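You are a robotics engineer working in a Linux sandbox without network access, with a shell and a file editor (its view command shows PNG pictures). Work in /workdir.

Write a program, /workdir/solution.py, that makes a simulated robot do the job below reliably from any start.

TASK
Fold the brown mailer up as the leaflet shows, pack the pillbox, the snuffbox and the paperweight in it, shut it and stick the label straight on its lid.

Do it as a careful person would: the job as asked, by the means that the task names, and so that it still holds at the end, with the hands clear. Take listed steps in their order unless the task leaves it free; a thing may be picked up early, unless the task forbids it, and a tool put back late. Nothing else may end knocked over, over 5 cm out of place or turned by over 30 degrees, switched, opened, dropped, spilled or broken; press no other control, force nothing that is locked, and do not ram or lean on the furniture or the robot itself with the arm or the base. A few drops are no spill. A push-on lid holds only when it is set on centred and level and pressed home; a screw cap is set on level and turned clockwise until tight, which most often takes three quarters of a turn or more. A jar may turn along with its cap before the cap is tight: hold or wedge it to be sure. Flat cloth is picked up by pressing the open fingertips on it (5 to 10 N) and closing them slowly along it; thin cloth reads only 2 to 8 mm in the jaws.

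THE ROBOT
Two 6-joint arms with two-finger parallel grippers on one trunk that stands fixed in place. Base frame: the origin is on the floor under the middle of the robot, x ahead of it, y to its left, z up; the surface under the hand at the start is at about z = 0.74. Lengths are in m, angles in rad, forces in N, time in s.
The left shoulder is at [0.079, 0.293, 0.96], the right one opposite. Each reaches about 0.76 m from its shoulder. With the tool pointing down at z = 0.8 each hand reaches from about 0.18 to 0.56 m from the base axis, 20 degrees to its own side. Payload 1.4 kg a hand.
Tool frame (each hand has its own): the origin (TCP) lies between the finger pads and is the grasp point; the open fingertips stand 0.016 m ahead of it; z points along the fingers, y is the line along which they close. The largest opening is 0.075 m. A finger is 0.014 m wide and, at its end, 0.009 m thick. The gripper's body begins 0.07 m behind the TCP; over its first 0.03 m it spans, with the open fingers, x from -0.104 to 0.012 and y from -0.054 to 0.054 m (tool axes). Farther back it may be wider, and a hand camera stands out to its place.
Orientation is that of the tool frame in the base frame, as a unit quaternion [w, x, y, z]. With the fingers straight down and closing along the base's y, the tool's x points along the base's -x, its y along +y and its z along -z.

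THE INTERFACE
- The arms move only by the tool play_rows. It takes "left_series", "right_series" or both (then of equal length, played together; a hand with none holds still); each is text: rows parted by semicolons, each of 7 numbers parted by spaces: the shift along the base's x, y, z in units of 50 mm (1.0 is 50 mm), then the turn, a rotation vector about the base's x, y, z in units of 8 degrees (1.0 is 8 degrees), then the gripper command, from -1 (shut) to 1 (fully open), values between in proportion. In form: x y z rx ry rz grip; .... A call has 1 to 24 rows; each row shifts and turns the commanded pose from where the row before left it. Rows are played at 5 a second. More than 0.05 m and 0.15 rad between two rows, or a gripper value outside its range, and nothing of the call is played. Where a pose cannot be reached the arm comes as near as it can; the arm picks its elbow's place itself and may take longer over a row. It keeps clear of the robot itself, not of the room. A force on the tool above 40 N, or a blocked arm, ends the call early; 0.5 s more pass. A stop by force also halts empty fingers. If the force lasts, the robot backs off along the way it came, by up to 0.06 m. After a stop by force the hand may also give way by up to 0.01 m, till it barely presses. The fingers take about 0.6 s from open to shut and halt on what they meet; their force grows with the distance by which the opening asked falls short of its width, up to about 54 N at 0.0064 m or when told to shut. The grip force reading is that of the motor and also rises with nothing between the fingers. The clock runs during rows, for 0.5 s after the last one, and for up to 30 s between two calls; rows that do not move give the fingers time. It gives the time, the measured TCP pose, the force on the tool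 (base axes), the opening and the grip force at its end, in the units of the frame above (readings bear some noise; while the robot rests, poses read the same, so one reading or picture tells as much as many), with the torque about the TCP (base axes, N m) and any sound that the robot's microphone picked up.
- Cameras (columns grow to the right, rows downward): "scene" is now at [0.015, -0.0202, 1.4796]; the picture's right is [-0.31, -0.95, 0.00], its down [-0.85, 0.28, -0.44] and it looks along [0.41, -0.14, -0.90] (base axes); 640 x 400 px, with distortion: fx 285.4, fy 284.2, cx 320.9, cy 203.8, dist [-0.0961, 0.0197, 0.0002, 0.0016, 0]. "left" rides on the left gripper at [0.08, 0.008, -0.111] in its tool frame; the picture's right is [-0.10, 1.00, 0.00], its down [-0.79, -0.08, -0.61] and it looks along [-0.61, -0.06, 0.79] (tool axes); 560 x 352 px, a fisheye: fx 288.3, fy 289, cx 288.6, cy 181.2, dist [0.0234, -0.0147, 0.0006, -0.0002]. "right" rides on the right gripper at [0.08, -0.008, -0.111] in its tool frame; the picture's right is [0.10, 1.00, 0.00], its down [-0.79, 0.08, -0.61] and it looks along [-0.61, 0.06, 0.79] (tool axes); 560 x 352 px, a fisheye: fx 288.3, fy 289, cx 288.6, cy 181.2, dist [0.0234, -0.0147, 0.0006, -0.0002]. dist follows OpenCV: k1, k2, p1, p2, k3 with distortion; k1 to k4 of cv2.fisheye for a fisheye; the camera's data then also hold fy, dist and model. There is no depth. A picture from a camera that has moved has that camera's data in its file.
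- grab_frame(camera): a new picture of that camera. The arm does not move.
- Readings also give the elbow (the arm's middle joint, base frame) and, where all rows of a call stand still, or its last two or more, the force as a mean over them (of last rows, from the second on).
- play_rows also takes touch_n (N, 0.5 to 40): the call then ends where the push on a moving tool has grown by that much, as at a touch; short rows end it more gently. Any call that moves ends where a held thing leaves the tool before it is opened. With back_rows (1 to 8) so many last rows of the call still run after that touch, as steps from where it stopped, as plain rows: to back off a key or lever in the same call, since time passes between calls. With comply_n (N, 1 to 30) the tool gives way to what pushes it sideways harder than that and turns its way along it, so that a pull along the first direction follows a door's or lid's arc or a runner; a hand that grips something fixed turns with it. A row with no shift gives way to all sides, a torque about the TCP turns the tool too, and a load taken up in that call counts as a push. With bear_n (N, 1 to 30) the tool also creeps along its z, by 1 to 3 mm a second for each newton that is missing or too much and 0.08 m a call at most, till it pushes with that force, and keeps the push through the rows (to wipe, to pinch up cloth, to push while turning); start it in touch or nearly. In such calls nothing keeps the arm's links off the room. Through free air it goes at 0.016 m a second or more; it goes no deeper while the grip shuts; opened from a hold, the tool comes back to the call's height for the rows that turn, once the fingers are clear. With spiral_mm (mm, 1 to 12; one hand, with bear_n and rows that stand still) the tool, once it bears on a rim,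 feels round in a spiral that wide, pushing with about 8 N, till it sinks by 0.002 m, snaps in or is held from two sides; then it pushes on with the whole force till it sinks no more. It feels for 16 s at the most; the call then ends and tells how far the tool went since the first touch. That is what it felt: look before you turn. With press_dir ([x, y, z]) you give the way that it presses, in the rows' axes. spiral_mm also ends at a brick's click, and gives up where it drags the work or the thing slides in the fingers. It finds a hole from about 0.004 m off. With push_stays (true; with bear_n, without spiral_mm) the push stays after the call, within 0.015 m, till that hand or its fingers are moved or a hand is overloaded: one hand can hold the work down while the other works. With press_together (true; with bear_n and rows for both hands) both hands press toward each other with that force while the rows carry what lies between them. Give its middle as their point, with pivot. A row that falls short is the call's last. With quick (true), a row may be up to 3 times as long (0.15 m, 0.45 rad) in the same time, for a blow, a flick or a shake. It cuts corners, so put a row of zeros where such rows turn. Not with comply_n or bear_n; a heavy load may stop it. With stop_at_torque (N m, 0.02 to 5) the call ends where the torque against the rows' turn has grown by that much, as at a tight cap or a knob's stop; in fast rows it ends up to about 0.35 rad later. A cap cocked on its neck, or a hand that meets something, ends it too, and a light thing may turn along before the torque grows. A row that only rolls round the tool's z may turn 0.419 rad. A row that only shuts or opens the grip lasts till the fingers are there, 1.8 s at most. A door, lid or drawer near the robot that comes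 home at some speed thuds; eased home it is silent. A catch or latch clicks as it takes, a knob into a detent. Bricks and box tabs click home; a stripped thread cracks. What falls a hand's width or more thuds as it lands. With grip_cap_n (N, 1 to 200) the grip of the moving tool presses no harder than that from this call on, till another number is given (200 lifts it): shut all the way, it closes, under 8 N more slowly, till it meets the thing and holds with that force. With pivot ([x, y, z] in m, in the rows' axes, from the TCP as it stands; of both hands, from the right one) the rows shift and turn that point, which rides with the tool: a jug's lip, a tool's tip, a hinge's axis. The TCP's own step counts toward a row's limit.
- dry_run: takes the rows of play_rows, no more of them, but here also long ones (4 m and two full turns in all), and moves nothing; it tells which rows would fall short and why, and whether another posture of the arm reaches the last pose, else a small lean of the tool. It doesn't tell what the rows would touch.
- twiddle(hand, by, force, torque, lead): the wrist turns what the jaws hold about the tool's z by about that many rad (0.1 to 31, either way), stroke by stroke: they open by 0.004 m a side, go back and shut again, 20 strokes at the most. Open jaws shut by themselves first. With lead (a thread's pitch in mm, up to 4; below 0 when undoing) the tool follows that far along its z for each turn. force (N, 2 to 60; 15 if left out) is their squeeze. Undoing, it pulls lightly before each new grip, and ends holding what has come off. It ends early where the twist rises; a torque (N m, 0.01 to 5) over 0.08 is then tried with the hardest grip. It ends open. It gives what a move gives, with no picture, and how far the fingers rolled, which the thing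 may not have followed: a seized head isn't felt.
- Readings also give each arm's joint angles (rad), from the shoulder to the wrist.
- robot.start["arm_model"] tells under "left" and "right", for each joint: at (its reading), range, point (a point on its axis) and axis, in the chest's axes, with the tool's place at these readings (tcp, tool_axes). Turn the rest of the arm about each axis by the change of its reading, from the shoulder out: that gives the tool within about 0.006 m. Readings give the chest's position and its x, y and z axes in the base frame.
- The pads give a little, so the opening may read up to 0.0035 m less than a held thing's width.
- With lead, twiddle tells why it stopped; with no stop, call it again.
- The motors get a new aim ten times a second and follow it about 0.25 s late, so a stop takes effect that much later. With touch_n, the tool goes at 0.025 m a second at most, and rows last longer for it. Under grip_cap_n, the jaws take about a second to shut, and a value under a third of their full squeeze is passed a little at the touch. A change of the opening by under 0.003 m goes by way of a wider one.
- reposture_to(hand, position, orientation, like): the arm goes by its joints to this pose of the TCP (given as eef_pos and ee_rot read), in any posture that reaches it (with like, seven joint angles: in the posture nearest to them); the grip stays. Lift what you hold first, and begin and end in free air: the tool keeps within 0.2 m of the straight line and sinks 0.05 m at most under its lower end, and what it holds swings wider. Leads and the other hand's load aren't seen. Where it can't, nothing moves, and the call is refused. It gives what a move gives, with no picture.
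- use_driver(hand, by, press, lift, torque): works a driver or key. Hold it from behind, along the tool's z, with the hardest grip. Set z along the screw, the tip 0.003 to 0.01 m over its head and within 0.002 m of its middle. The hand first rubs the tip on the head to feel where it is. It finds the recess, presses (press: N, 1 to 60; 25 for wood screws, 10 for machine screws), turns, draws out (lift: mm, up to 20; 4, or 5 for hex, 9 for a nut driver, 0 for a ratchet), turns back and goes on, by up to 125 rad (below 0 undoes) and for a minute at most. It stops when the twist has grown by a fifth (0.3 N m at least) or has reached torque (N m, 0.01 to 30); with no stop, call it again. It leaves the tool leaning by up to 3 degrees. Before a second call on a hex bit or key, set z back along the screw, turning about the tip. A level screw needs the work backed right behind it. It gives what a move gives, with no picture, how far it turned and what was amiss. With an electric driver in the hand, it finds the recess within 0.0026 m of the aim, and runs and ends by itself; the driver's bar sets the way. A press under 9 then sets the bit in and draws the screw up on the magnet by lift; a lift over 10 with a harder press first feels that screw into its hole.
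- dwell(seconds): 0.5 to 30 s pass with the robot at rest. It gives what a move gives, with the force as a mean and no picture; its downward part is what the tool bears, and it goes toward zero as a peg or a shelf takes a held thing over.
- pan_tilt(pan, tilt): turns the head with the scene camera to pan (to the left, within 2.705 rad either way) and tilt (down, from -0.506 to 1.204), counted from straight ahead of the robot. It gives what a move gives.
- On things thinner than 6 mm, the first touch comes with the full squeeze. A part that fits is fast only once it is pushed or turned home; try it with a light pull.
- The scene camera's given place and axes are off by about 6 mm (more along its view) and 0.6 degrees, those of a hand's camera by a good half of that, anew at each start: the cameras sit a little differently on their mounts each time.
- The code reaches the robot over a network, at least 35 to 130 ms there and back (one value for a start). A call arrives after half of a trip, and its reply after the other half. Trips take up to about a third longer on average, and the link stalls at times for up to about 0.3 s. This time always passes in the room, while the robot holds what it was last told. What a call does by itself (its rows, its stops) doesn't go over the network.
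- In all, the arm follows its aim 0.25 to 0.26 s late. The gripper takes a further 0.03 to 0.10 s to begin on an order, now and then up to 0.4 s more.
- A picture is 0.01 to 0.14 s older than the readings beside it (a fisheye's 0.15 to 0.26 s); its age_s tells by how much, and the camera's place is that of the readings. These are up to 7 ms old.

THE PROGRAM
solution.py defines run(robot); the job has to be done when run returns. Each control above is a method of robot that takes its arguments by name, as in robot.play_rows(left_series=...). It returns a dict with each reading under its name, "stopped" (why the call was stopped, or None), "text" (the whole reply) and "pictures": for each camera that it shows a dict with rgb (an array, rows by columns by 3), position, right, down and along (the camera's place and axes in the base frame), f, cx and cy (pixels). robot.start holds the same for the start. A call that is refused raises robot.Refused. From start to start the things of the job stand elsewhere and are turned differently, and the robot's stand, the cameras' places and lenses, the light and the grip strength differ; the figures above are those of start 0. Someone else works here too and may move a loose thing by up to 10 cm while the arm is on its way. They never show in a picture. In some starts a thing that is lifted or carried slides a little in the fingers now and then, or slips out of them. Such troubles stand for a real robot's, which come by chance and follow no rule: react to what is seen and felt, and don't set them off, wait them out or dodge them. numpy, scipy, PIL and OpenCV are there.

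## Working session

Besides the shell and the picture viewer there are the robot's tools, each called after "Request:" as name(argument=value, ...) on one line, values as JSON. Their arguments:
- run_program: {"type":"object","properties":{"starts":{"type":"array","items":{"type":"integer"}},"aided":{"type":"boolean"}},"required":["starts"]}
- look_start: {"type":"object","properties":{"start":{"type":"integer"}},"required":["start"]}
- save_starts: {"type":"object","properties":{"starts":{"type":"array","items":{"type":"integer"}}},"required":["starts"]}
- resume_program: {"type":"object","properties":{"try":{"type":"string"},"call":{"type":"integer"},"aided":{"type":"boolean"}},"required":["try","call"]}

Start 0 reads:
clock: 0.0
left_eef_pos: [0.3587, 0.1708, 0.9559]
left_ee_rot: [0.007, 0.001, 1.0, -0.001]
left_wrist_force: [0.9, 0.1, 0.0]
left_torque: [0.02, 0.0, -0.01]
left_finger_gap: 0.075
left_grip_force: 0.1
left_joint angles: [0.363, 0.353, 0.0, 1.503, 1.272, 1.574, 0.361]
left_elbow: [0.1642, 0.2595, 1.2075]
right_eef_pos: [0.3552, -0.1729, 0.9544]
right_ee_rot: [-0.001, 0.001, 1.0, 0.002]
right_wrist_force: [-0.5, 0.3, 0.3]
right_torque: [0.02, -0.03, -0.01]
right_finger_gap: 0.075
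right_grip_force: 0.0
right_joint angles: [0.356, 0.349, 0.0, 1.515, 1.278, 1.567, 0.358]
right_elbow: [0.1635, -0.2636, 1.2059]
chest position: [-0.0002, 0.0002, 0.9599]
chest axes: [[1.0, 0.0, 0.0], [0.0, 1.0, 0.0], [0.0, 0.0, 1.0]]
head pan, tilt: [-0.319, 1.121]
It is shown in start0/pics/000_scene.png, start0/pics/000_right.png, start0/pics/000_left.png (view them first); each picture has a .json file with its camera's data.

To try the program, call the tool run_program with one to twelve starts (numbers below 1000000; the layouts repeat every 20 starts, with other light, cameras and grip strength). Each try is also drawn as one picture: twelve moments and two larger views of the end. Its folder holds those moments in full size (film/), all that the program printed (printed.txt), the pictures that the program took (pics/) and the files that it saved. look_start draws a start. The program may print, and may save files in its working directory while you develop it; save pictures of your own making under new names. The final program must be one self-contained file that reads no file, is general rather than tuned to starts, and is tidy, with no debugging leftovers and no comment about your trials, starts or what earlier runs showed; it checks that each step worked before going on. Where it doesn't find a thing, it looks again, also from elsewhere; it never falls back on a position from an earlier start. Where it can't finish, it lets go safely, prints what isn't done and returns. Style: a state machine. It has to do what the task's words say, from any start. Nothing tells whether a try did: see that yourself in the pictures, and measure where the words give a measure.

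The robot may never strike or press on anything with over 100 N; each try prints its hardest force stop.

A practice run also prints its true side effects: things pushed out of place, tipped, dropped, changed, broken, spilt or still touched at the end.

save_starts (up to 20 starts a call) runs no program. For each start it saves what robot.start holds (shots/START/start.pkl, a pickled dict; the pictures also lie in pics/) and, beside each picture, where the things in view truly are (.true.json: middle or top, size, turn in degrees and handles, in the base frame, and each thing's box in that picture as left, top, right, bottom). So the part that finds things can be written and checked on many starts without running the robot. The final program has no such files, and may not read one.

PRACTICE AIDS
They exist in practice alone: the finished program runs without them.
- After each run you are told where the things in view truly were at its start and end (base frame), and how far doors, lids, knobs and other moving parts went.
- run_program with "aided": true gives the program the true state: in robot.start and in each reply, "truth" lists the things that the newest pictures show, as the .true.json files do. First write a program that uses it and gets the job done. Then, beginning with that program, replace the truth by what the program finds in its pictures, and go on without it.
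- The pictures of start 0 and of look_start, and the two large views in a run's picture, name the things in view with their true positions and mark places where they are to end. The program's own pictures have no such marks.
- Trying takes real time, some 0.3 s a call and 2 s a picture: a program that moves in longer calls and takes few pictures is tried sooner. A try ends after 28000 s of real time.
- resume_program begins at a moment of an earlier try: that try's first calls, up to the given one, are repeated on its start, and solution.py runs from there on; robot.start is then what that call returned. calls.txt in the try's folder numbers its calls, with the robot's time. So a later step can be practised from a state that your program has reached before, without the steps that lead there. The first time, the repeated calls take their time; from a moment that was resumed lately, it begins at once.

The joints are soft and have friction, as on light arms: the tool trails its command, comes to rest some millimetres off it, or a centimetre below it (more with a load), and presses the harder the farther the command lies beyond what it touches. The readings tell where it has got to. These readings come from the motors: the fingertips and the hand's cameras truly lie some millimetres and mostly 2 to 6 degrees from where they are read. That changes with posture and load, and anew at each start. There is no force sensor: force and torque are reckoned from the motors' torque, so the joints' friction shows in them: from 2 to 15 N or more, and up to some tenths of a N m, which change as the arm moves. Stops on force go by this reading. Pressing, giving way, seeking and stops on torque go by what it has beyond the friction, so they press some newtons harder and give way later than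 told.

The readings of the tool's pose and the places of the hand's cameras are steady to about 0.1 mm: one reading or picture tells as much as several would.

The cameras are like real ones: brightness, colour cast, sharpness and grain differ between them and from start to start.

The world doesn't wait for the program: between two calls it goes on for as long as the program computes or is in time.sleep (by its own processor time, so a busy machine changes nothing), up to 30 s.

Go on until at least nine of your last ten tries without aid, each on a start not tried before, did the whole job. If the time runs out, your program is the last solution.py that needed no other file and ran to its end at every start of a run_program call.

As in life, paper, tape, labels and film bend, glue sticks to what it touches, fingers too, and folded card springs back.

```bash
cd /workdir; ls -laR . | head -60; cat start0/pics/*.json; nproc; free -g; python3 -V
```

```text
.:
total 16
drwxr-xr-x  4 agent agent 4096 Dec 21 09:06 .
drwxr-xr-x 22 root  root  4096 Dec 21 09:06 ..
drwxr-xr-x  2 agent agent 4096 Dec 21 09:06 pics
drwxr-xr-x  3 agent agent 4096 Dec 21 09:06 start0

./pics:
total 8
drwxr-xr-x 2 agent agent 4096 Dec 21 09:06 .
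drwxr-xr-x 4 agent agent 4096 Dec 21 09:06 ..

./start0:
total 12
drwxr-xr-x 3 agent agent 4096 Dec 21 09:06 .
drwxr-xr-x 4 agent agent 4096 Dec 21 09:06 ..
drwxr-xr-x 2 agent agent 4096 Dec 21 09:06 pics

./start0/pics:
total 916
drwxr-xr-x 2 agent agent   4096 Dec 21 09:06 .
drwxr-xr-x 3 agent agent   4096 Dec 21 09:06 ..
-rw-r--r-- 1 agent agent    274 Jan  1  1970 000_left.json
-rw-r--r-- 1 agent agent 275324 Jan  1  1970 000_left.png
-rw-r--r-- 1 agent agent    275 Jan  1  1970 000_right.json
-rw-r--r-- 1 agent agent 275471 Jan  1  1970 000_right.png
-rw-r--r-- 1 agent agent    277 Jan  1  1970 000_scene.json
-rw-r--r-- 1 agent agent 357176 Jan  1  1970 000_scene.png
{"position": [0.2763, 0.1797, 1.0659], "right": [0.0997, 0.995, -0.0007], "down": [0.7783, -0.0776, 0.6232], "along": [0.62, -0.0627, -0.7821], "f": 288.3, "cx": 288.6, "cy": 181.2, "fy": 289.0, "dist": [0.0234, -0.0147, 0.0006, -0.0002], "model": "fisheye", "age_s": 0.207}{"position": [0.2742, -0.1812, 1.0651], "right": [-0.095, 0.9955, 0.0041], "down": [0.7884, 0.0727, 0.6108], "along": [0.6077, 0.0613, -0.7918], "f": 288.3, "cx": 288.6, "cy": 181.2, "fy": 289.0, "dist": [0.0234, -0.0147, 0.0006, -0.0002], "model": "fisheye", "age_s": 0.228}{"position": [0.015, -0.0202, 1.4796], "right": [-0.3146, -0.9492, 0.0], "down": [-0.8543, 0.2832, -0.4358], "along": [0.4136, -0.1371, -0.9001], "f": 285.4, "cx": 320.9, "cy": 203.8, "fy": 284.2, "dist": [-0.0961, 0.0197, 0.0002, 0.0016, 0], "model": "radial", "age_s": 0.032}2
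               total        used        free      shared  buff/cache   available
Mem:               3           0           3           0           0           3
Swap:              0           0           0
Python 3.13.15
```

View /workdir/start0/pics/000_scene.png

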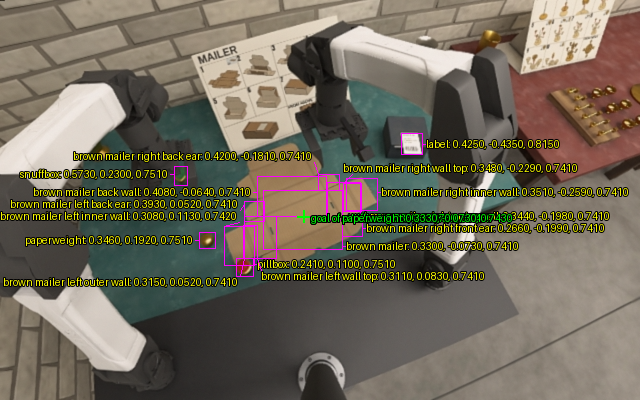

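View /workdir/start0/pics/000_right.png

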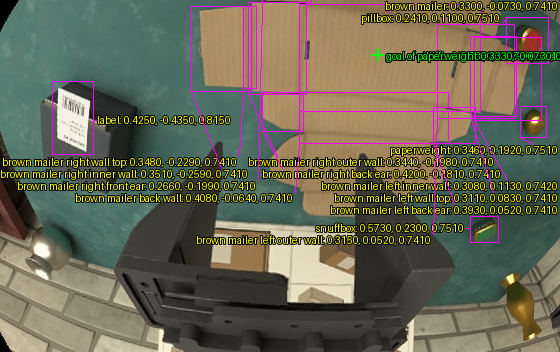

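View /workdir/start0/pics/000_left.png

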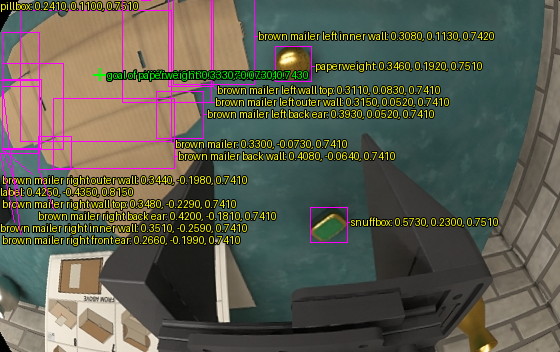

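Request:
save_starts(starts=[0,1,2,3,4,5,6,7,8,9,10,11,12,13,14,15,16,17,18,19])

```text
shots/0: start.pkl, pics/000_scene.true.json, pics/000_right.true.json, pics/000_left.true.json
shots/1: start.pkl, pics/000_scene.true.json, pics/000_right.true.json, pics/000_left.true.json
shots/2: start.pkl, pics/000_scene.true.json, pics/000_right.true.json, pics/000_left.true.json
shots/3: start.pkl, pics/000_scene.true.json, pics/000_right.true.json, pics/000_left.true.json
shots/4: start.pkl, pics/000_scene.true.json, pics/000_right.true.json, pics/000_left.true.json
shots/5: start.pkl, pics/000_scene.true.json, pics/000_right.true.json, pics/000_left.true.json
shots/6: start.pkl, pics/000_scene.true.json, pics/000_right.true.json, pics/000_left.true.json
shots/7: start.pkl, pics/000_scene.true.json, pics/000_right.true.json, pics/000_left.true.json
shots/8: start.pkl, pics/000_scene.true.json, pics/000_right.true.json, pics/000_left.true.json
shots/9: start.pkl, pics/000_scene.true.json, pics/000_right.true.json, pics/000_left.true.json
shots/10: start.pkl, pics/000_scene.true.json, pics/000_right.true.json, pics/000_left.true.json
shots/11: start.pkl, pics/000_scene.true.json, pics/000_right.true.json, pics/000_left.true.json
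shots/12: start.pkl, pics/000_scene.true.json, pics/000_right.true.json, pics/000_left.true.json
shots/13: start.pkl, pics/000_scene.true.json, pics/000_right.true.json, pics/000_left.true.json
shots/14: start.pkl, pics/000_scene.true.json, pics/000_right.true.json, pics/000_left.true.json
shots/15: start.pkl, pics/000_scene.true.json, pics/000_right.true.json, pics/000_left.true.json
shots/16: start.pkl, pics/000_scene.true.json, pics/000_right.true.json, pics/000_left.true.json
shots/17: start.pkl, pics/000_scene.true.json, pics/000_right.true.json, pics/000_left.true.json
shots/18: start.pkl, pics/000_scene.true.json, pics/000_right.true.json, pics/000_left.true.json
shots/19: start.pkl, pics/000_scene.true.json, pics/000_right.true.json, pics/000_left.true.json
```

```bash
cd /workdir; ls -R shots/0; python3 -c "
import json,pickle
for c in ['scene','right','left']:
    d=json.load(open(f'shots/0/pics/000_{c}.true.json'))
    print(c)
    for t in (d if isinstance(d,list) else d.items()): print('  ',t)
s=pickle.load(open('shots/0/start.pkl','rb'))
for k,v in s.items():
    if k!='pictures': print(k,':',v)
for k,v in s['pictures'].items(): print(k,{a:(b if a!='rgb' else b.shape) for a,b in v.items()})
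"; pip list 2>/dev/null
```

```text
shots/0:
pics
start.pkl

shots/0/pics:
000_left.json
000_left.png
000_left.true.json
000_right.json
000_right.png
000_right.true.json
000_scene.json
000_scene.png
000_scene.true.json
scene
   ('time_s', 0.0)
   ('things', [{'name': 'brown mailer', 'centre': [0.33, -0.073, 0.741], 'size': [0.196, 0.103, 0.003], 'yaw': -83.0, 'tilt': 0, 'foot_top_z': [0.74, 0.743], 'box': [263, 190, 342, 249]}, {'name': 'pillbox', 'centre': [0.241, 0.11, 0.751], 'size': [0.04, 0.04, 0.022], 'yaw': -53.0, 'tilt': 0, 'foot_top_z': [0.74, 0.762], 'box': [236, 258, 253, 276]}, {'name': 'brown mailer inside', 'top': [0.333, -0.073, 0.743], 'size': [0.152, 0.076], 'yaw': -83.0}, {'name': 'snuffbox', 'centre': [0.573, 0.23, 0.751], 'size': [0.034, 0.05, 0.022], 'yaw': 42.0, 'tilt': 0, 'foot_top_z': [0.74, 0.762], 'box': [174, 166, 187, 185]}, {'name': 'paperweight', 'centre': [0.346, 0.192, 0.751], 'size': [0.038, 0.038, 0.023], 'yaw': 153.0, 'tilt': 0, 'foot_top_z': [0.74, 0.763], 'box': [199, 232, 215, 248]}, {'name': 'label', 'centre': [0.425, -0.435, 0.815], 'size': [0.05, 0.075, 0.0], 'yaw': -109.0, 'tilt': 0, 'foot_top_z': [0.815, 0.816], 'box': [401, 133, 422, 154]}, {'name': 'brown mailer right outer wall', 'centre': [0.344, -0.198, 0.741], 'moves': 'turns', 'axis': [-0.99, -0.12, 0.0], 'pivot': [0.341, -0.171, 0.741], 'now': -0.0, 'shut_open': [90.0, 0.0], 'box': [327, 182, 360, 220]}, {'name': 'brown mailer right wall top', 'centre': [0.348, -0.229, 0.741], 'moves': 'turns', 'axis': [-0.99, -0.12, 0.0], 'pivot': [0.347, -0.225, 0.741], 'now': -0.0, 'shut_open': [90.0, 0.0], 'box': [343, 183, 361, 211]}, {'name': 'brown mailer right back ear', 'centre': [0.42, -0.181, 0.741], 'handles': [[0.418, -0.198, 0.741]], 'moves': 'turns', 'axis': [-0.99, -0.12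, 0.0], 'pivot': [0.42, -0.158, 0.741], 'now': 0.0, 'shut_open': [90.0, 0.0], 'box': [318, 174, 339, 190]}, {'name': 'brown mailer right inner wall', 'centre': [0.351, -0.259, 0.741], 'handles': [[0.353, -0.278, 0.741]], 'moves': 'turns', 'axis': [-0.99, -0.12, 0.0], 'pivot': [0.348, -0.232, 0.741], 'now': -0.0, 'shut_open': [90.0, 0.0], 'box': [346, 178, 377, 210]}, {'name': 'brown mailer left inner wall', 'centre': [0.308, 0.113, 0.742], 'handles': [[0.306, 0.132, 0.742]], 'moves': 'turns', 'axis': [0.99, 0.12, 0.0], 'pivot': [0.311, 0.086, 0.741], 'now': 0.0, 'shut_open': [90.0, 0.0], 'box': [224, 226, 254, 265]}, {'name': 'brown mailer right front ear', 'centre': [0.266, -0.199, 0.741], 'handles': [[0.272, -0.215, 0.741]], 'moves': 'turns', 'axis': [-0.99, -0.12, 0.0], 'pivot': [0.261, -0.177, 0.741], 'now': -0.0, 'shut_open': [90.0, 0.0], 'box': [342, 215, 362, 236]}, {'name': 'brown mailer left wall top', 'centre': [0.311, 0.083, 0.741], 'moves': 'turns', 'axis': [0.99, 0.12, 0.0], 'pivot': [0.312, 0.079, 0.741], 'now': -0.0, 'shut_open': [90.0, 0.0], 'box': [243, 225, 257, 258]}, {'name': 'brown mailer back wall', 'centre': [0.408, -0.064, 0.741], 'moves': 'turns', 'axis': [0.12, -0.99, 0.0], 'pivot': [0.381, -0.067, 0.741], 'now': 0.0, 'shut_open': [90.0, 0.0], 'box': [257, 176, 326, 216]}, {'name': 'brown mailer left back ear', 'centre': [0.393, 0.052, 0.741], 'handles': [[0.387, 0.069, 0.741]], 'moves': 'turns', 'axis': [0.99, 0.12, 0.0], 'pivot': [0.398, 0.03, 0.741], 'now': 0.0, 'shut_open': [90.0, 0.0], 'box': [244, 201, 264, 221]}, {'name': 'brown mailer left outer wall', 'centre': [0.315, 0.052, 0.741], 'moves': 'turns', 'axis': [0.99, 0.12, 0.0], 'pivot': [0.318, 0.025, 0.741], 'now': -0.0, 'shut_open': [90.0, 0.0], 'box': [244, 216, 276, 258]}])
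right
   ('time_s', 0.0)
   ('things', [{'name': 'brown mailer', 'centre': [0.33, -0.073, 0.741], 'size': [0.196, 0.103, 0.003], 'yaw': -83.0, 'tilt': 0, 'foot_top_z': [0.74, 0.743], 'box': [299, 4, 480, 111]}, {'name': 'pillbox', 'centre': [0.241, 0.11, 0.751], 'size': [0.04, 0.04, 0.022], 'yaw': -53.0, 'tilt': 0, 'foot_top_z': [0.74, 0.762], 'box': [506, 17, 548, 63]}, {'name': 'brown mailer inside', 'top': [0.333, -0.073, 0.743], 'size': [0.152, 0.076], 'yaw': -83.0}, {'name': 'snuffbox', 'centre': [0.573, 0.23, 0.751], 'size': [0.034, 0.05, 0.022], 'yaw': 42.0, 'tilt': 0, 'foot_top_z': [0.74, 0.762], 'box': [470, 216, 498, 242]}, {'name': 'paperweight', 'centre': [0.346, 0.192, 0.751], 'size': [0.038, 0.038, 0.023], 'yaw': 153.0, 'tilt': 0, 'foot_top_z': [0.74, 0.763], 'box': [520, 106, 546, 137]}, {'name': 'label', 'centre': [0.425, -0.435, 0.815], 'size': [0.05, 0.075, 0.0], 'yaw': -109.0, 'tilt': 0, 'foot_top_z': [0.815, 0.816], 'box': [52, 81, 93, 154]}, {'name': 'brown mailer right outer wall', 'centre': [0.344, -0.198, 0.741], 'moves': 'turns', 'axis': [-0.99, -0.12, 0.0], 'pivot': [0.341, -0.171, 0.741], 'now': -0.0, 'shut_open': [90.0, 0.0], 'box': [248, 2, 306, 94]}, {'name': 'brown mailer right wall top', 'centre': [0.348, -0.229, 0.741], 'moves': 'turns', 'axis': [-0.99, -0.12, 0.0], 'pivot': [0.347, -0.225, 0.741], 'now': -0.0, 'shut_open': [90.0, 0.0], 'box': [243, 6, 256, 88]}, {'name': 'brown mailer right back ear', 'centre': [0.42, -0.181, 0.741], 'handles': [[0.418, -0.198, 0.741]], 'moves': 'turns', 'axis': [-0.99, -0.12, 0.0], 'pivot': [0.42, -0.158, 0.741], 'now': 0.0, 'shut_open': [90.0, 0.0], 'box': [262, 92, 303, 131]}, {'name': 'brown mailer right inner wall', 'centre': [0.351, -0.259, 0.741], 'handles': [[0.353, -0.278, 0.741]], 'moves': 'turns',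 'axis': [-0.99, -0.12, 0.0], 'pivot': [0.348, -0.232, 0.741], 'now': -0.0, 'shut_open': [90.0, 0.0], 'box': [191, 6, 251, 91]}, {'name': 'brown mailer left inner wall', 'centre': [0.308, 0.113, 0.742], 'handles': [[0.306, 0.132, 0.742]], 'moves': 'turns', 'axis': [0.99, 0.12, 0.0], 'pivot': [0.311, 0.086, 0.741], 'now': 0.0, 'shut_open': [90.0, 0.0], 'box': [474, 37, 541, 120]}, {'name': 'brown mailer right front ear', 'centre': [0.266, -0.199, 0.741], 'handles': [[0.272, -0.215, 0.741]], 'moves': 'turns', 'axis': [-0.99, -0.12, 0.0], 'pivot': [0.261, -0.177, 0.741], 'now': -0.0, 'shut_open': [90.0, 0.0], 'box': [262, -42, 311, 2]}, {'name': 'brown mailer left wall top', 'centre': [0.311, 0.083, 0.741], 'moves': 'turns', 'axis': [0.99, 0.12, 0.0], 'pivot': [0.312, 0.079, 0.741], 'now': -0.0, 'shut_open': [90.0, 0.0], 'box': [470, 36, 516, 116]}, {'name': 'brown mailer back wall', 'centre': [0.408, -0.064, 0.741], 'moves': 'turns', 'axis': [0.12, -0.99, 0.0], 'pivot': [0.381, -0.067, 0.741], 'now': 0.0, 'shut_open': [90.0, 0.0], 'box': [299, 92, 448, 143]}, {'name': 'brown mailer left back ear', 'centre': [0.393, 0.052, 0.741], 'handles': [[0.387, 0.069, 0.741]], 'moves': 'turns', 'axis': [0.99, 0.12, 0.0], 'pivot': [0.398, 0.03, 0.741], 'now': 0.0, 'shut_open': [90.0, 0.0], 'box': [433, 107, 475, 143]}, {'name': 'brown mailer left outer wall', 'centre': [0.315, 0.052, 0.741], 'moves': 'turns', 'axis': [0.99, 0.12, 0.0], 'pivot': [0.318, 0.025, 0.741], 'now': -0.0, 'shut_open': [90.0, 0.0], 'box': [437, 24, 514, 118]}])
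left
   ('time_s', 0.0)
   ('things', [{'name': 'brown mailer', 'centre': [0.33, -0.073, 0.741], 'size': [0.196, 0.103, 0.003], 'yaw': -83.0, 'tilt': 0, 'foot_top_z': [0.74, 0.743], 'box': [20, 10, 171, 141]}, {'name': 'pillbox', 'centre': [0.241, 0.11, 0.751], 'size': [0.04, 0.04, 0.022], 'yaw': -53.0, 'tilt': 0, 'foot_top_z': [0.74, 0.762], 'box': [180, -46, 229, -2]}, {'name': 'brown mailer inside', 'top': [0.333, -0.073, 0.743], 'size': [0.152, 0.076], 'yaw': -83.0}, {'name': 'snuffbox', 'centre': [0.573, 0.23, 0.751], 'size': [0.034, 0.05, 0.022], 'yaw': 42.0, 'tilt': 0, 'foot_top_z': [0.74, 0.762], 'box': [310, 207, 347, 242]}, {'name': 'paperweight', 'centre': [0.346, 0.192, 0.751], 'size': [0.038, 0.038, 0.023], 'yaw': 153.0, 'tilt': 0, 'foot_top_z': [0.74, 0.763], 'box': [275, 46, 311, 81]}, {'name': 'label', 'centre': [0.425, -0.435, 0.815], 'size': [0.05, 0.075, 0.0], 'yaw': -109.0, 'tilt': 0, 'foot_top_z': [0.815, 0.816], 'box': [-41, 177, -28, 211]}, {'name': 'brown mailer right outer wall', 'centre': [0.344, -0.198, 0.741], 'moves': 'turns', 'axis': [-0.99, -0.12, 0.0], 'pivot': [0.341, -0.171, 0.741], 'now': -0.0, 'shut_open': [90.0, 0.0], 'box': [2, 63, 63, 149]}, {'name': 'brown mailer right wall top', 'centre': [0.348, -0.229, 0.741], 'moves': 'turns', 'axis': [-0.99, -0.12, 0.0], 'pivot': [0.347, -0.225, 0.741], 'now': -0.0, 'shut_open': [90.0, 0.0], 'box': [2, 79, 41, 148]}, {'name': 'brown mailer right back ear', 'centre': [0.42, -0.181, 0.741], 'handles': [[0.418, -0.198, 0.741]], 'moves': 'turns', 'axis': [-0.99, -0.12, 0.0], 'pivot': [0.42, -0.158, 0.741], 'now': 0.0, 'shut_open': [90.0, 0.0], 'box': [38, 136, 71, 169]}, {'name': 'brown mailer right inner wall', 'centre': [0.351, -0.259, 0.741], 'handles': [[0.353, -0.278, 0.741]], 'moves': 'turns',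 'axis': [-0.99, -0.12, 0.0], 'pivot': [0.348, -0.232, 0.741], 'now': -0.0, 'shut_open': [90.0, 0.0], 'box': [-11, 80, 39, 153]}, {'name': 'brown mailer left inner wall', 'centre': [0.308, 0.113, 0.742], 'handles': [[0.306, 0.132, 0.742]], 'moves': 'turns', 'axis': [0.99, 0.12, 0.0], 'pivot': [0.311, 0.086, 0.741], 'now': 0.0, 'shut_open': [90.0, 0.0], 'box': [173, -11, 254, 84]}, {'name': 'brown mailer right front ear', 'centre': [0.266, -0.199, 0.741], 'handles': [[0.272, -0.215, 0.741]], 'moves': 'turns', 'axis': [-0.99, -0.12, 0.0], 'pivot': [0.261, -0.177, 0.741], 'now': -0.0, 'shut_open': [90.0, 0.0], 'box': [2, 32, 39, 86]}, {'name': 'brown mailer left wall top', 'centre': [0.311, 0.083, 0.741], 'moves': 'turns', 'axis': [0.99, 0.12, 0.0], 'pivot': [0.312, 0.079, 0.741], 'now': -0.0, 'shut_open': [90.0, 0.0], 'box': [168, -2, 213, 86]}, {'name': 'brown mailer back wall', 'centre': [0.408, -0.064, 0.741], 'moves': 'turns', 'axis': [0.12, -0.99, 0.0], 'pivot': [0.381, -0.067, 0.741], 'now': 0.0, 'shut_open': [90.0, 0.0], 'box': [53, 98, 174, 168]}, {'name': 'brown mailer left back ear', 'centre': [0.393, 0.052, 0.741], 'handles': [[0.387, 0.069, 0.741]], 'moves': 'turns', 'axis': [0.99, 0.12, 0.0], 'pivot': [0.398, 0.03, 0.741], 'now': 0.0, 'shut_open': [90.0, 0.0], 'box': [156, 91, 203, 138]}, {'name': 'brown mailer left outer wall', 'centre': [0.315, 0.052, 0.741], 'moves': 'turns', 'axis': [0.99, 0.12, 0.0], 'pivot': [0.318, 0.025, 0.741], 'now': -0.0, 'shut_open': [90.0, 0.0], 'box': [122, -5, 211, 102]}])
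stopped : None
text : clock: 0.0
left_eef_pos: [0.3587, 0.1708, 0.9559]
left_ee_rot: [0.007, 0.001, 1.0, -0.001]
left_wrist_force: [0.9, 0.1, 0.0]
left_torque: [0.02, 0.0, -0.01]
left_finger_gap: 0.075
left_grip_force: 0.1
left_joint angles: [0.363, 0.353, 0.0, 1.503, 1.272, 1.574, 0.361]
left_elbow: [0.1642, 0.2595, 1.2075]
right_eef_pos: [0.3552, -0.1729, 0.9544]
right_ee_rot: [-0.001, 0.001, 1.0, 0.002]
right_wrist_force: [-0.5, 0.3, 0.3]
right_torque: [0.02, -0.03, -0.01]
right_finger_gap: 0.075
right_grip_force: 0.0
right_joint angles: [0.356, 0.349, 0.0, 1.515, 1.278, 1.567, 0.358]
right_elbow: [0.1635, -0.2636, 1.2059]
chest position: [-0.0002, 0.0002, 0.9599]
chest axes: [[1.0, 0.0, 0.0], [0.0, 1.0, 0.0], [0.0, 0.0, 1.0]]
head pan, tilt: [-0.319, 1.121]
clock : 0.0
left_eef_pos : [0.3587, 0.1708, 0.9559]
left_ee_rot : [0.007, 0.001, 1.0, -0.001]
left_wrist_force : [0.9, 0.1, 0.0]
left_torque : [0.02, 0.0, -0.01]
left_finger_gap : 0.075
left_grip_force : 0.1
left_joint angles : [0.363, 0.353, 0.0, 1.503, 1.272, 1.574, 0.361]
left_elbow : [0.1642, 0.2595, 1.2075]
right_eef_pos : [0.3552, -0.1729, 0.9544]
right_ee_rot : [-0.001, 0.001, 1.0, 0.002]
right_wrist_force : [-0.5, 0.3, 0.3]
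right_torque : [0.02, -0.03, -0.01]
right_finger_gap : 0.075
right_grip_force : 0.0
right_joint angles : [0.356, 0.349, 0.0, 1.515, 1.278, 1.567, 0.358]
right_elbow : [0.1635, -0.2636, 1.2059]
chest position : [-0.0002, 0.0002, 0.9599]
chest axes : [[1.0, 0.0, 0.0], [0.0, 1.0, 0.0], [0.0, 0.0, 1.0]]
head pan, tilt : [-0.319, 1.121]
arm_model : {'left': {'at': [0.36216, 0.35168, 0.0, 1.50308, 1.27269, 1.57359, 0.36111], 'range': [[-2.58309, 3.01942], [-1.53589, 2.05949], [0.0, 0.0], [0.03491, 3.05433], [-1.53589, 1.53589], [0.03491, 3.10669], [-2.05949, 2.05949]], 'point': [[0.06, 0.3, -0.0409], [0.0787, 0.2929, 0.0], [0.0787, 0.2929, 0.0], [0.1637, 0.2607, 0.2478], [0.3994, 0.1714, 0.2368], [0.4373, 0.157, 0.1634], [0.4009, 0.1709, 0.1275]], 'axis': [[0.0, 0.0, -1.0], [0.3543, 0.9351, 0.0], [0.0, 0.0, 0.0], [0.3543, 0.9351, 0.0], [0.3543, 0.9351, 0.0], [0.935, -0.3543, 0.0141], [-0.0142, 0.0023, 0.9999]], 'slides': [False, False, False, False, False, False, False], 'tcp': [0.3587, 0.1707, -0.0041], 'tool_axes': [[-0.9999, 0.0011, -0.0142], [0.0011, 1.0, -0.0023], [0.0142, -0.0023, -0.9999]]}, 'right': {'at': [0.35587, 0.34941, 0.0, 1.5146, 1.2781, 1.56678, 0.35744], 'range': [[-2.58309, 3.01942], [-1.53589, 2.05949], [0.0, 0.0], [0.03491, 3.05433], [-1.53589, 1.53589], [0.03491, 3.10669], [-2.05949, 2.05949]], 'point': [[0.06, -0.3, -0.0409], [0.0787, -0.293, 0.0], [0.0787, -0.293, 0.0], [0.1635, -0.2615, 0.248], [0.3996, -0.1738, 0.2347], [0.4366, -0.16, 0.1606], [0.3995, -0.1737, 0.1254]], 'axis': [[0.0, 0.0, 1.0], [-0.3484, 0.9374, 0.0], [0.0, 0.0, 0.0], [-0.3484, 0.9374, 0.0], [-0.3484, 0.9374, 0.0], [-0.9374, -0.3484, 0.0006], [-0.002, 0.0036, -1.0]], 'slides': [False, False, False, False, False, False, False], 'tcp': [0.3552, -0.1731, -0.0055], 'tool_axes': [[-1.0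, 0.0016, 0.002], [0.0016, 1.0, 0.0036], [-0.002, 0.0036, -1.0]]}}
scene {'position': array([ 0.015 , -0.0202,  1.4796]), 'right': array([-0.3146, -0.9492,  0.    ]), 'down': array([-0.8543,  0.2832, -0.4358]), 'along': array([ 0.4136, -0.1371, -0.9001]), 'f': 285.4, 'cx': 320.9, 'cy': 203.8, 'fy': 284.2, 'dist': array([-0.0961,  0.0197,  0.0002,  0.0016,  0.    ]), 'model': 'radial', 'age_s': 0.032, 'rgb': (400, 640, 3)}
right {'position': array([ 0.2742, -0.1812,  1.0651]), 'right': array([-0.095 ,  0.9955,  0.0041]), 'down': array([0.7884, 0.0727, 0.6108]), 'along': array([ 0.6077,  0.0613, -0.7918]), 'f': 288.3, 'cx': 288.6, 'cy': 181.2, 'fy': 289.0, 'dist': array([ 0.0234, -0.0147,  0.0006, -0.0002]), 'model': 'fisheye', 'age_s': 0.228, 'rgb': (352, 560, 3)}
left {'position': array([0.2763, 0.1797, 1.0659]), 'right': array([ 9.97e-02,  9.95e-01, -7.00e-04]), 'down': array([ 0.7783, -0.0776,  0.6232]), 'along': array([ 0.62  , -0.0627, -0.7821]), 'f': 288.3, 'cx': 288.6, 'cy': 181.2, 'fy': 289.0, 'dist': array([ 0.0234, -0.0147,  0.0006, -0.0002]), 'model': 'fisheye', 'age_s': 0.207, 'rgb': (352, 560, 3)}
```

```bash
cd /workdir; mkdir -p v; python3 -c "
from PIL import Image
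im=Image.open('shots/0/pics/000_scene.png'); im.resize((1600,1000),Image.LANCZOS).save('v/s0.png')
for k in range(0,20,4):
    W=Image.new('RGB',(1920,1200))
    for i in range(4):
        im=Image.open(f'shots/{k+i}/pics/000_scene.png').resize((960,600),Image.LANCZOS)
        W.paste(im,((i%2)*960,(i//2)*600))
    W.save(f'v/m{k}.png')
"
```

```text
(no output)
```

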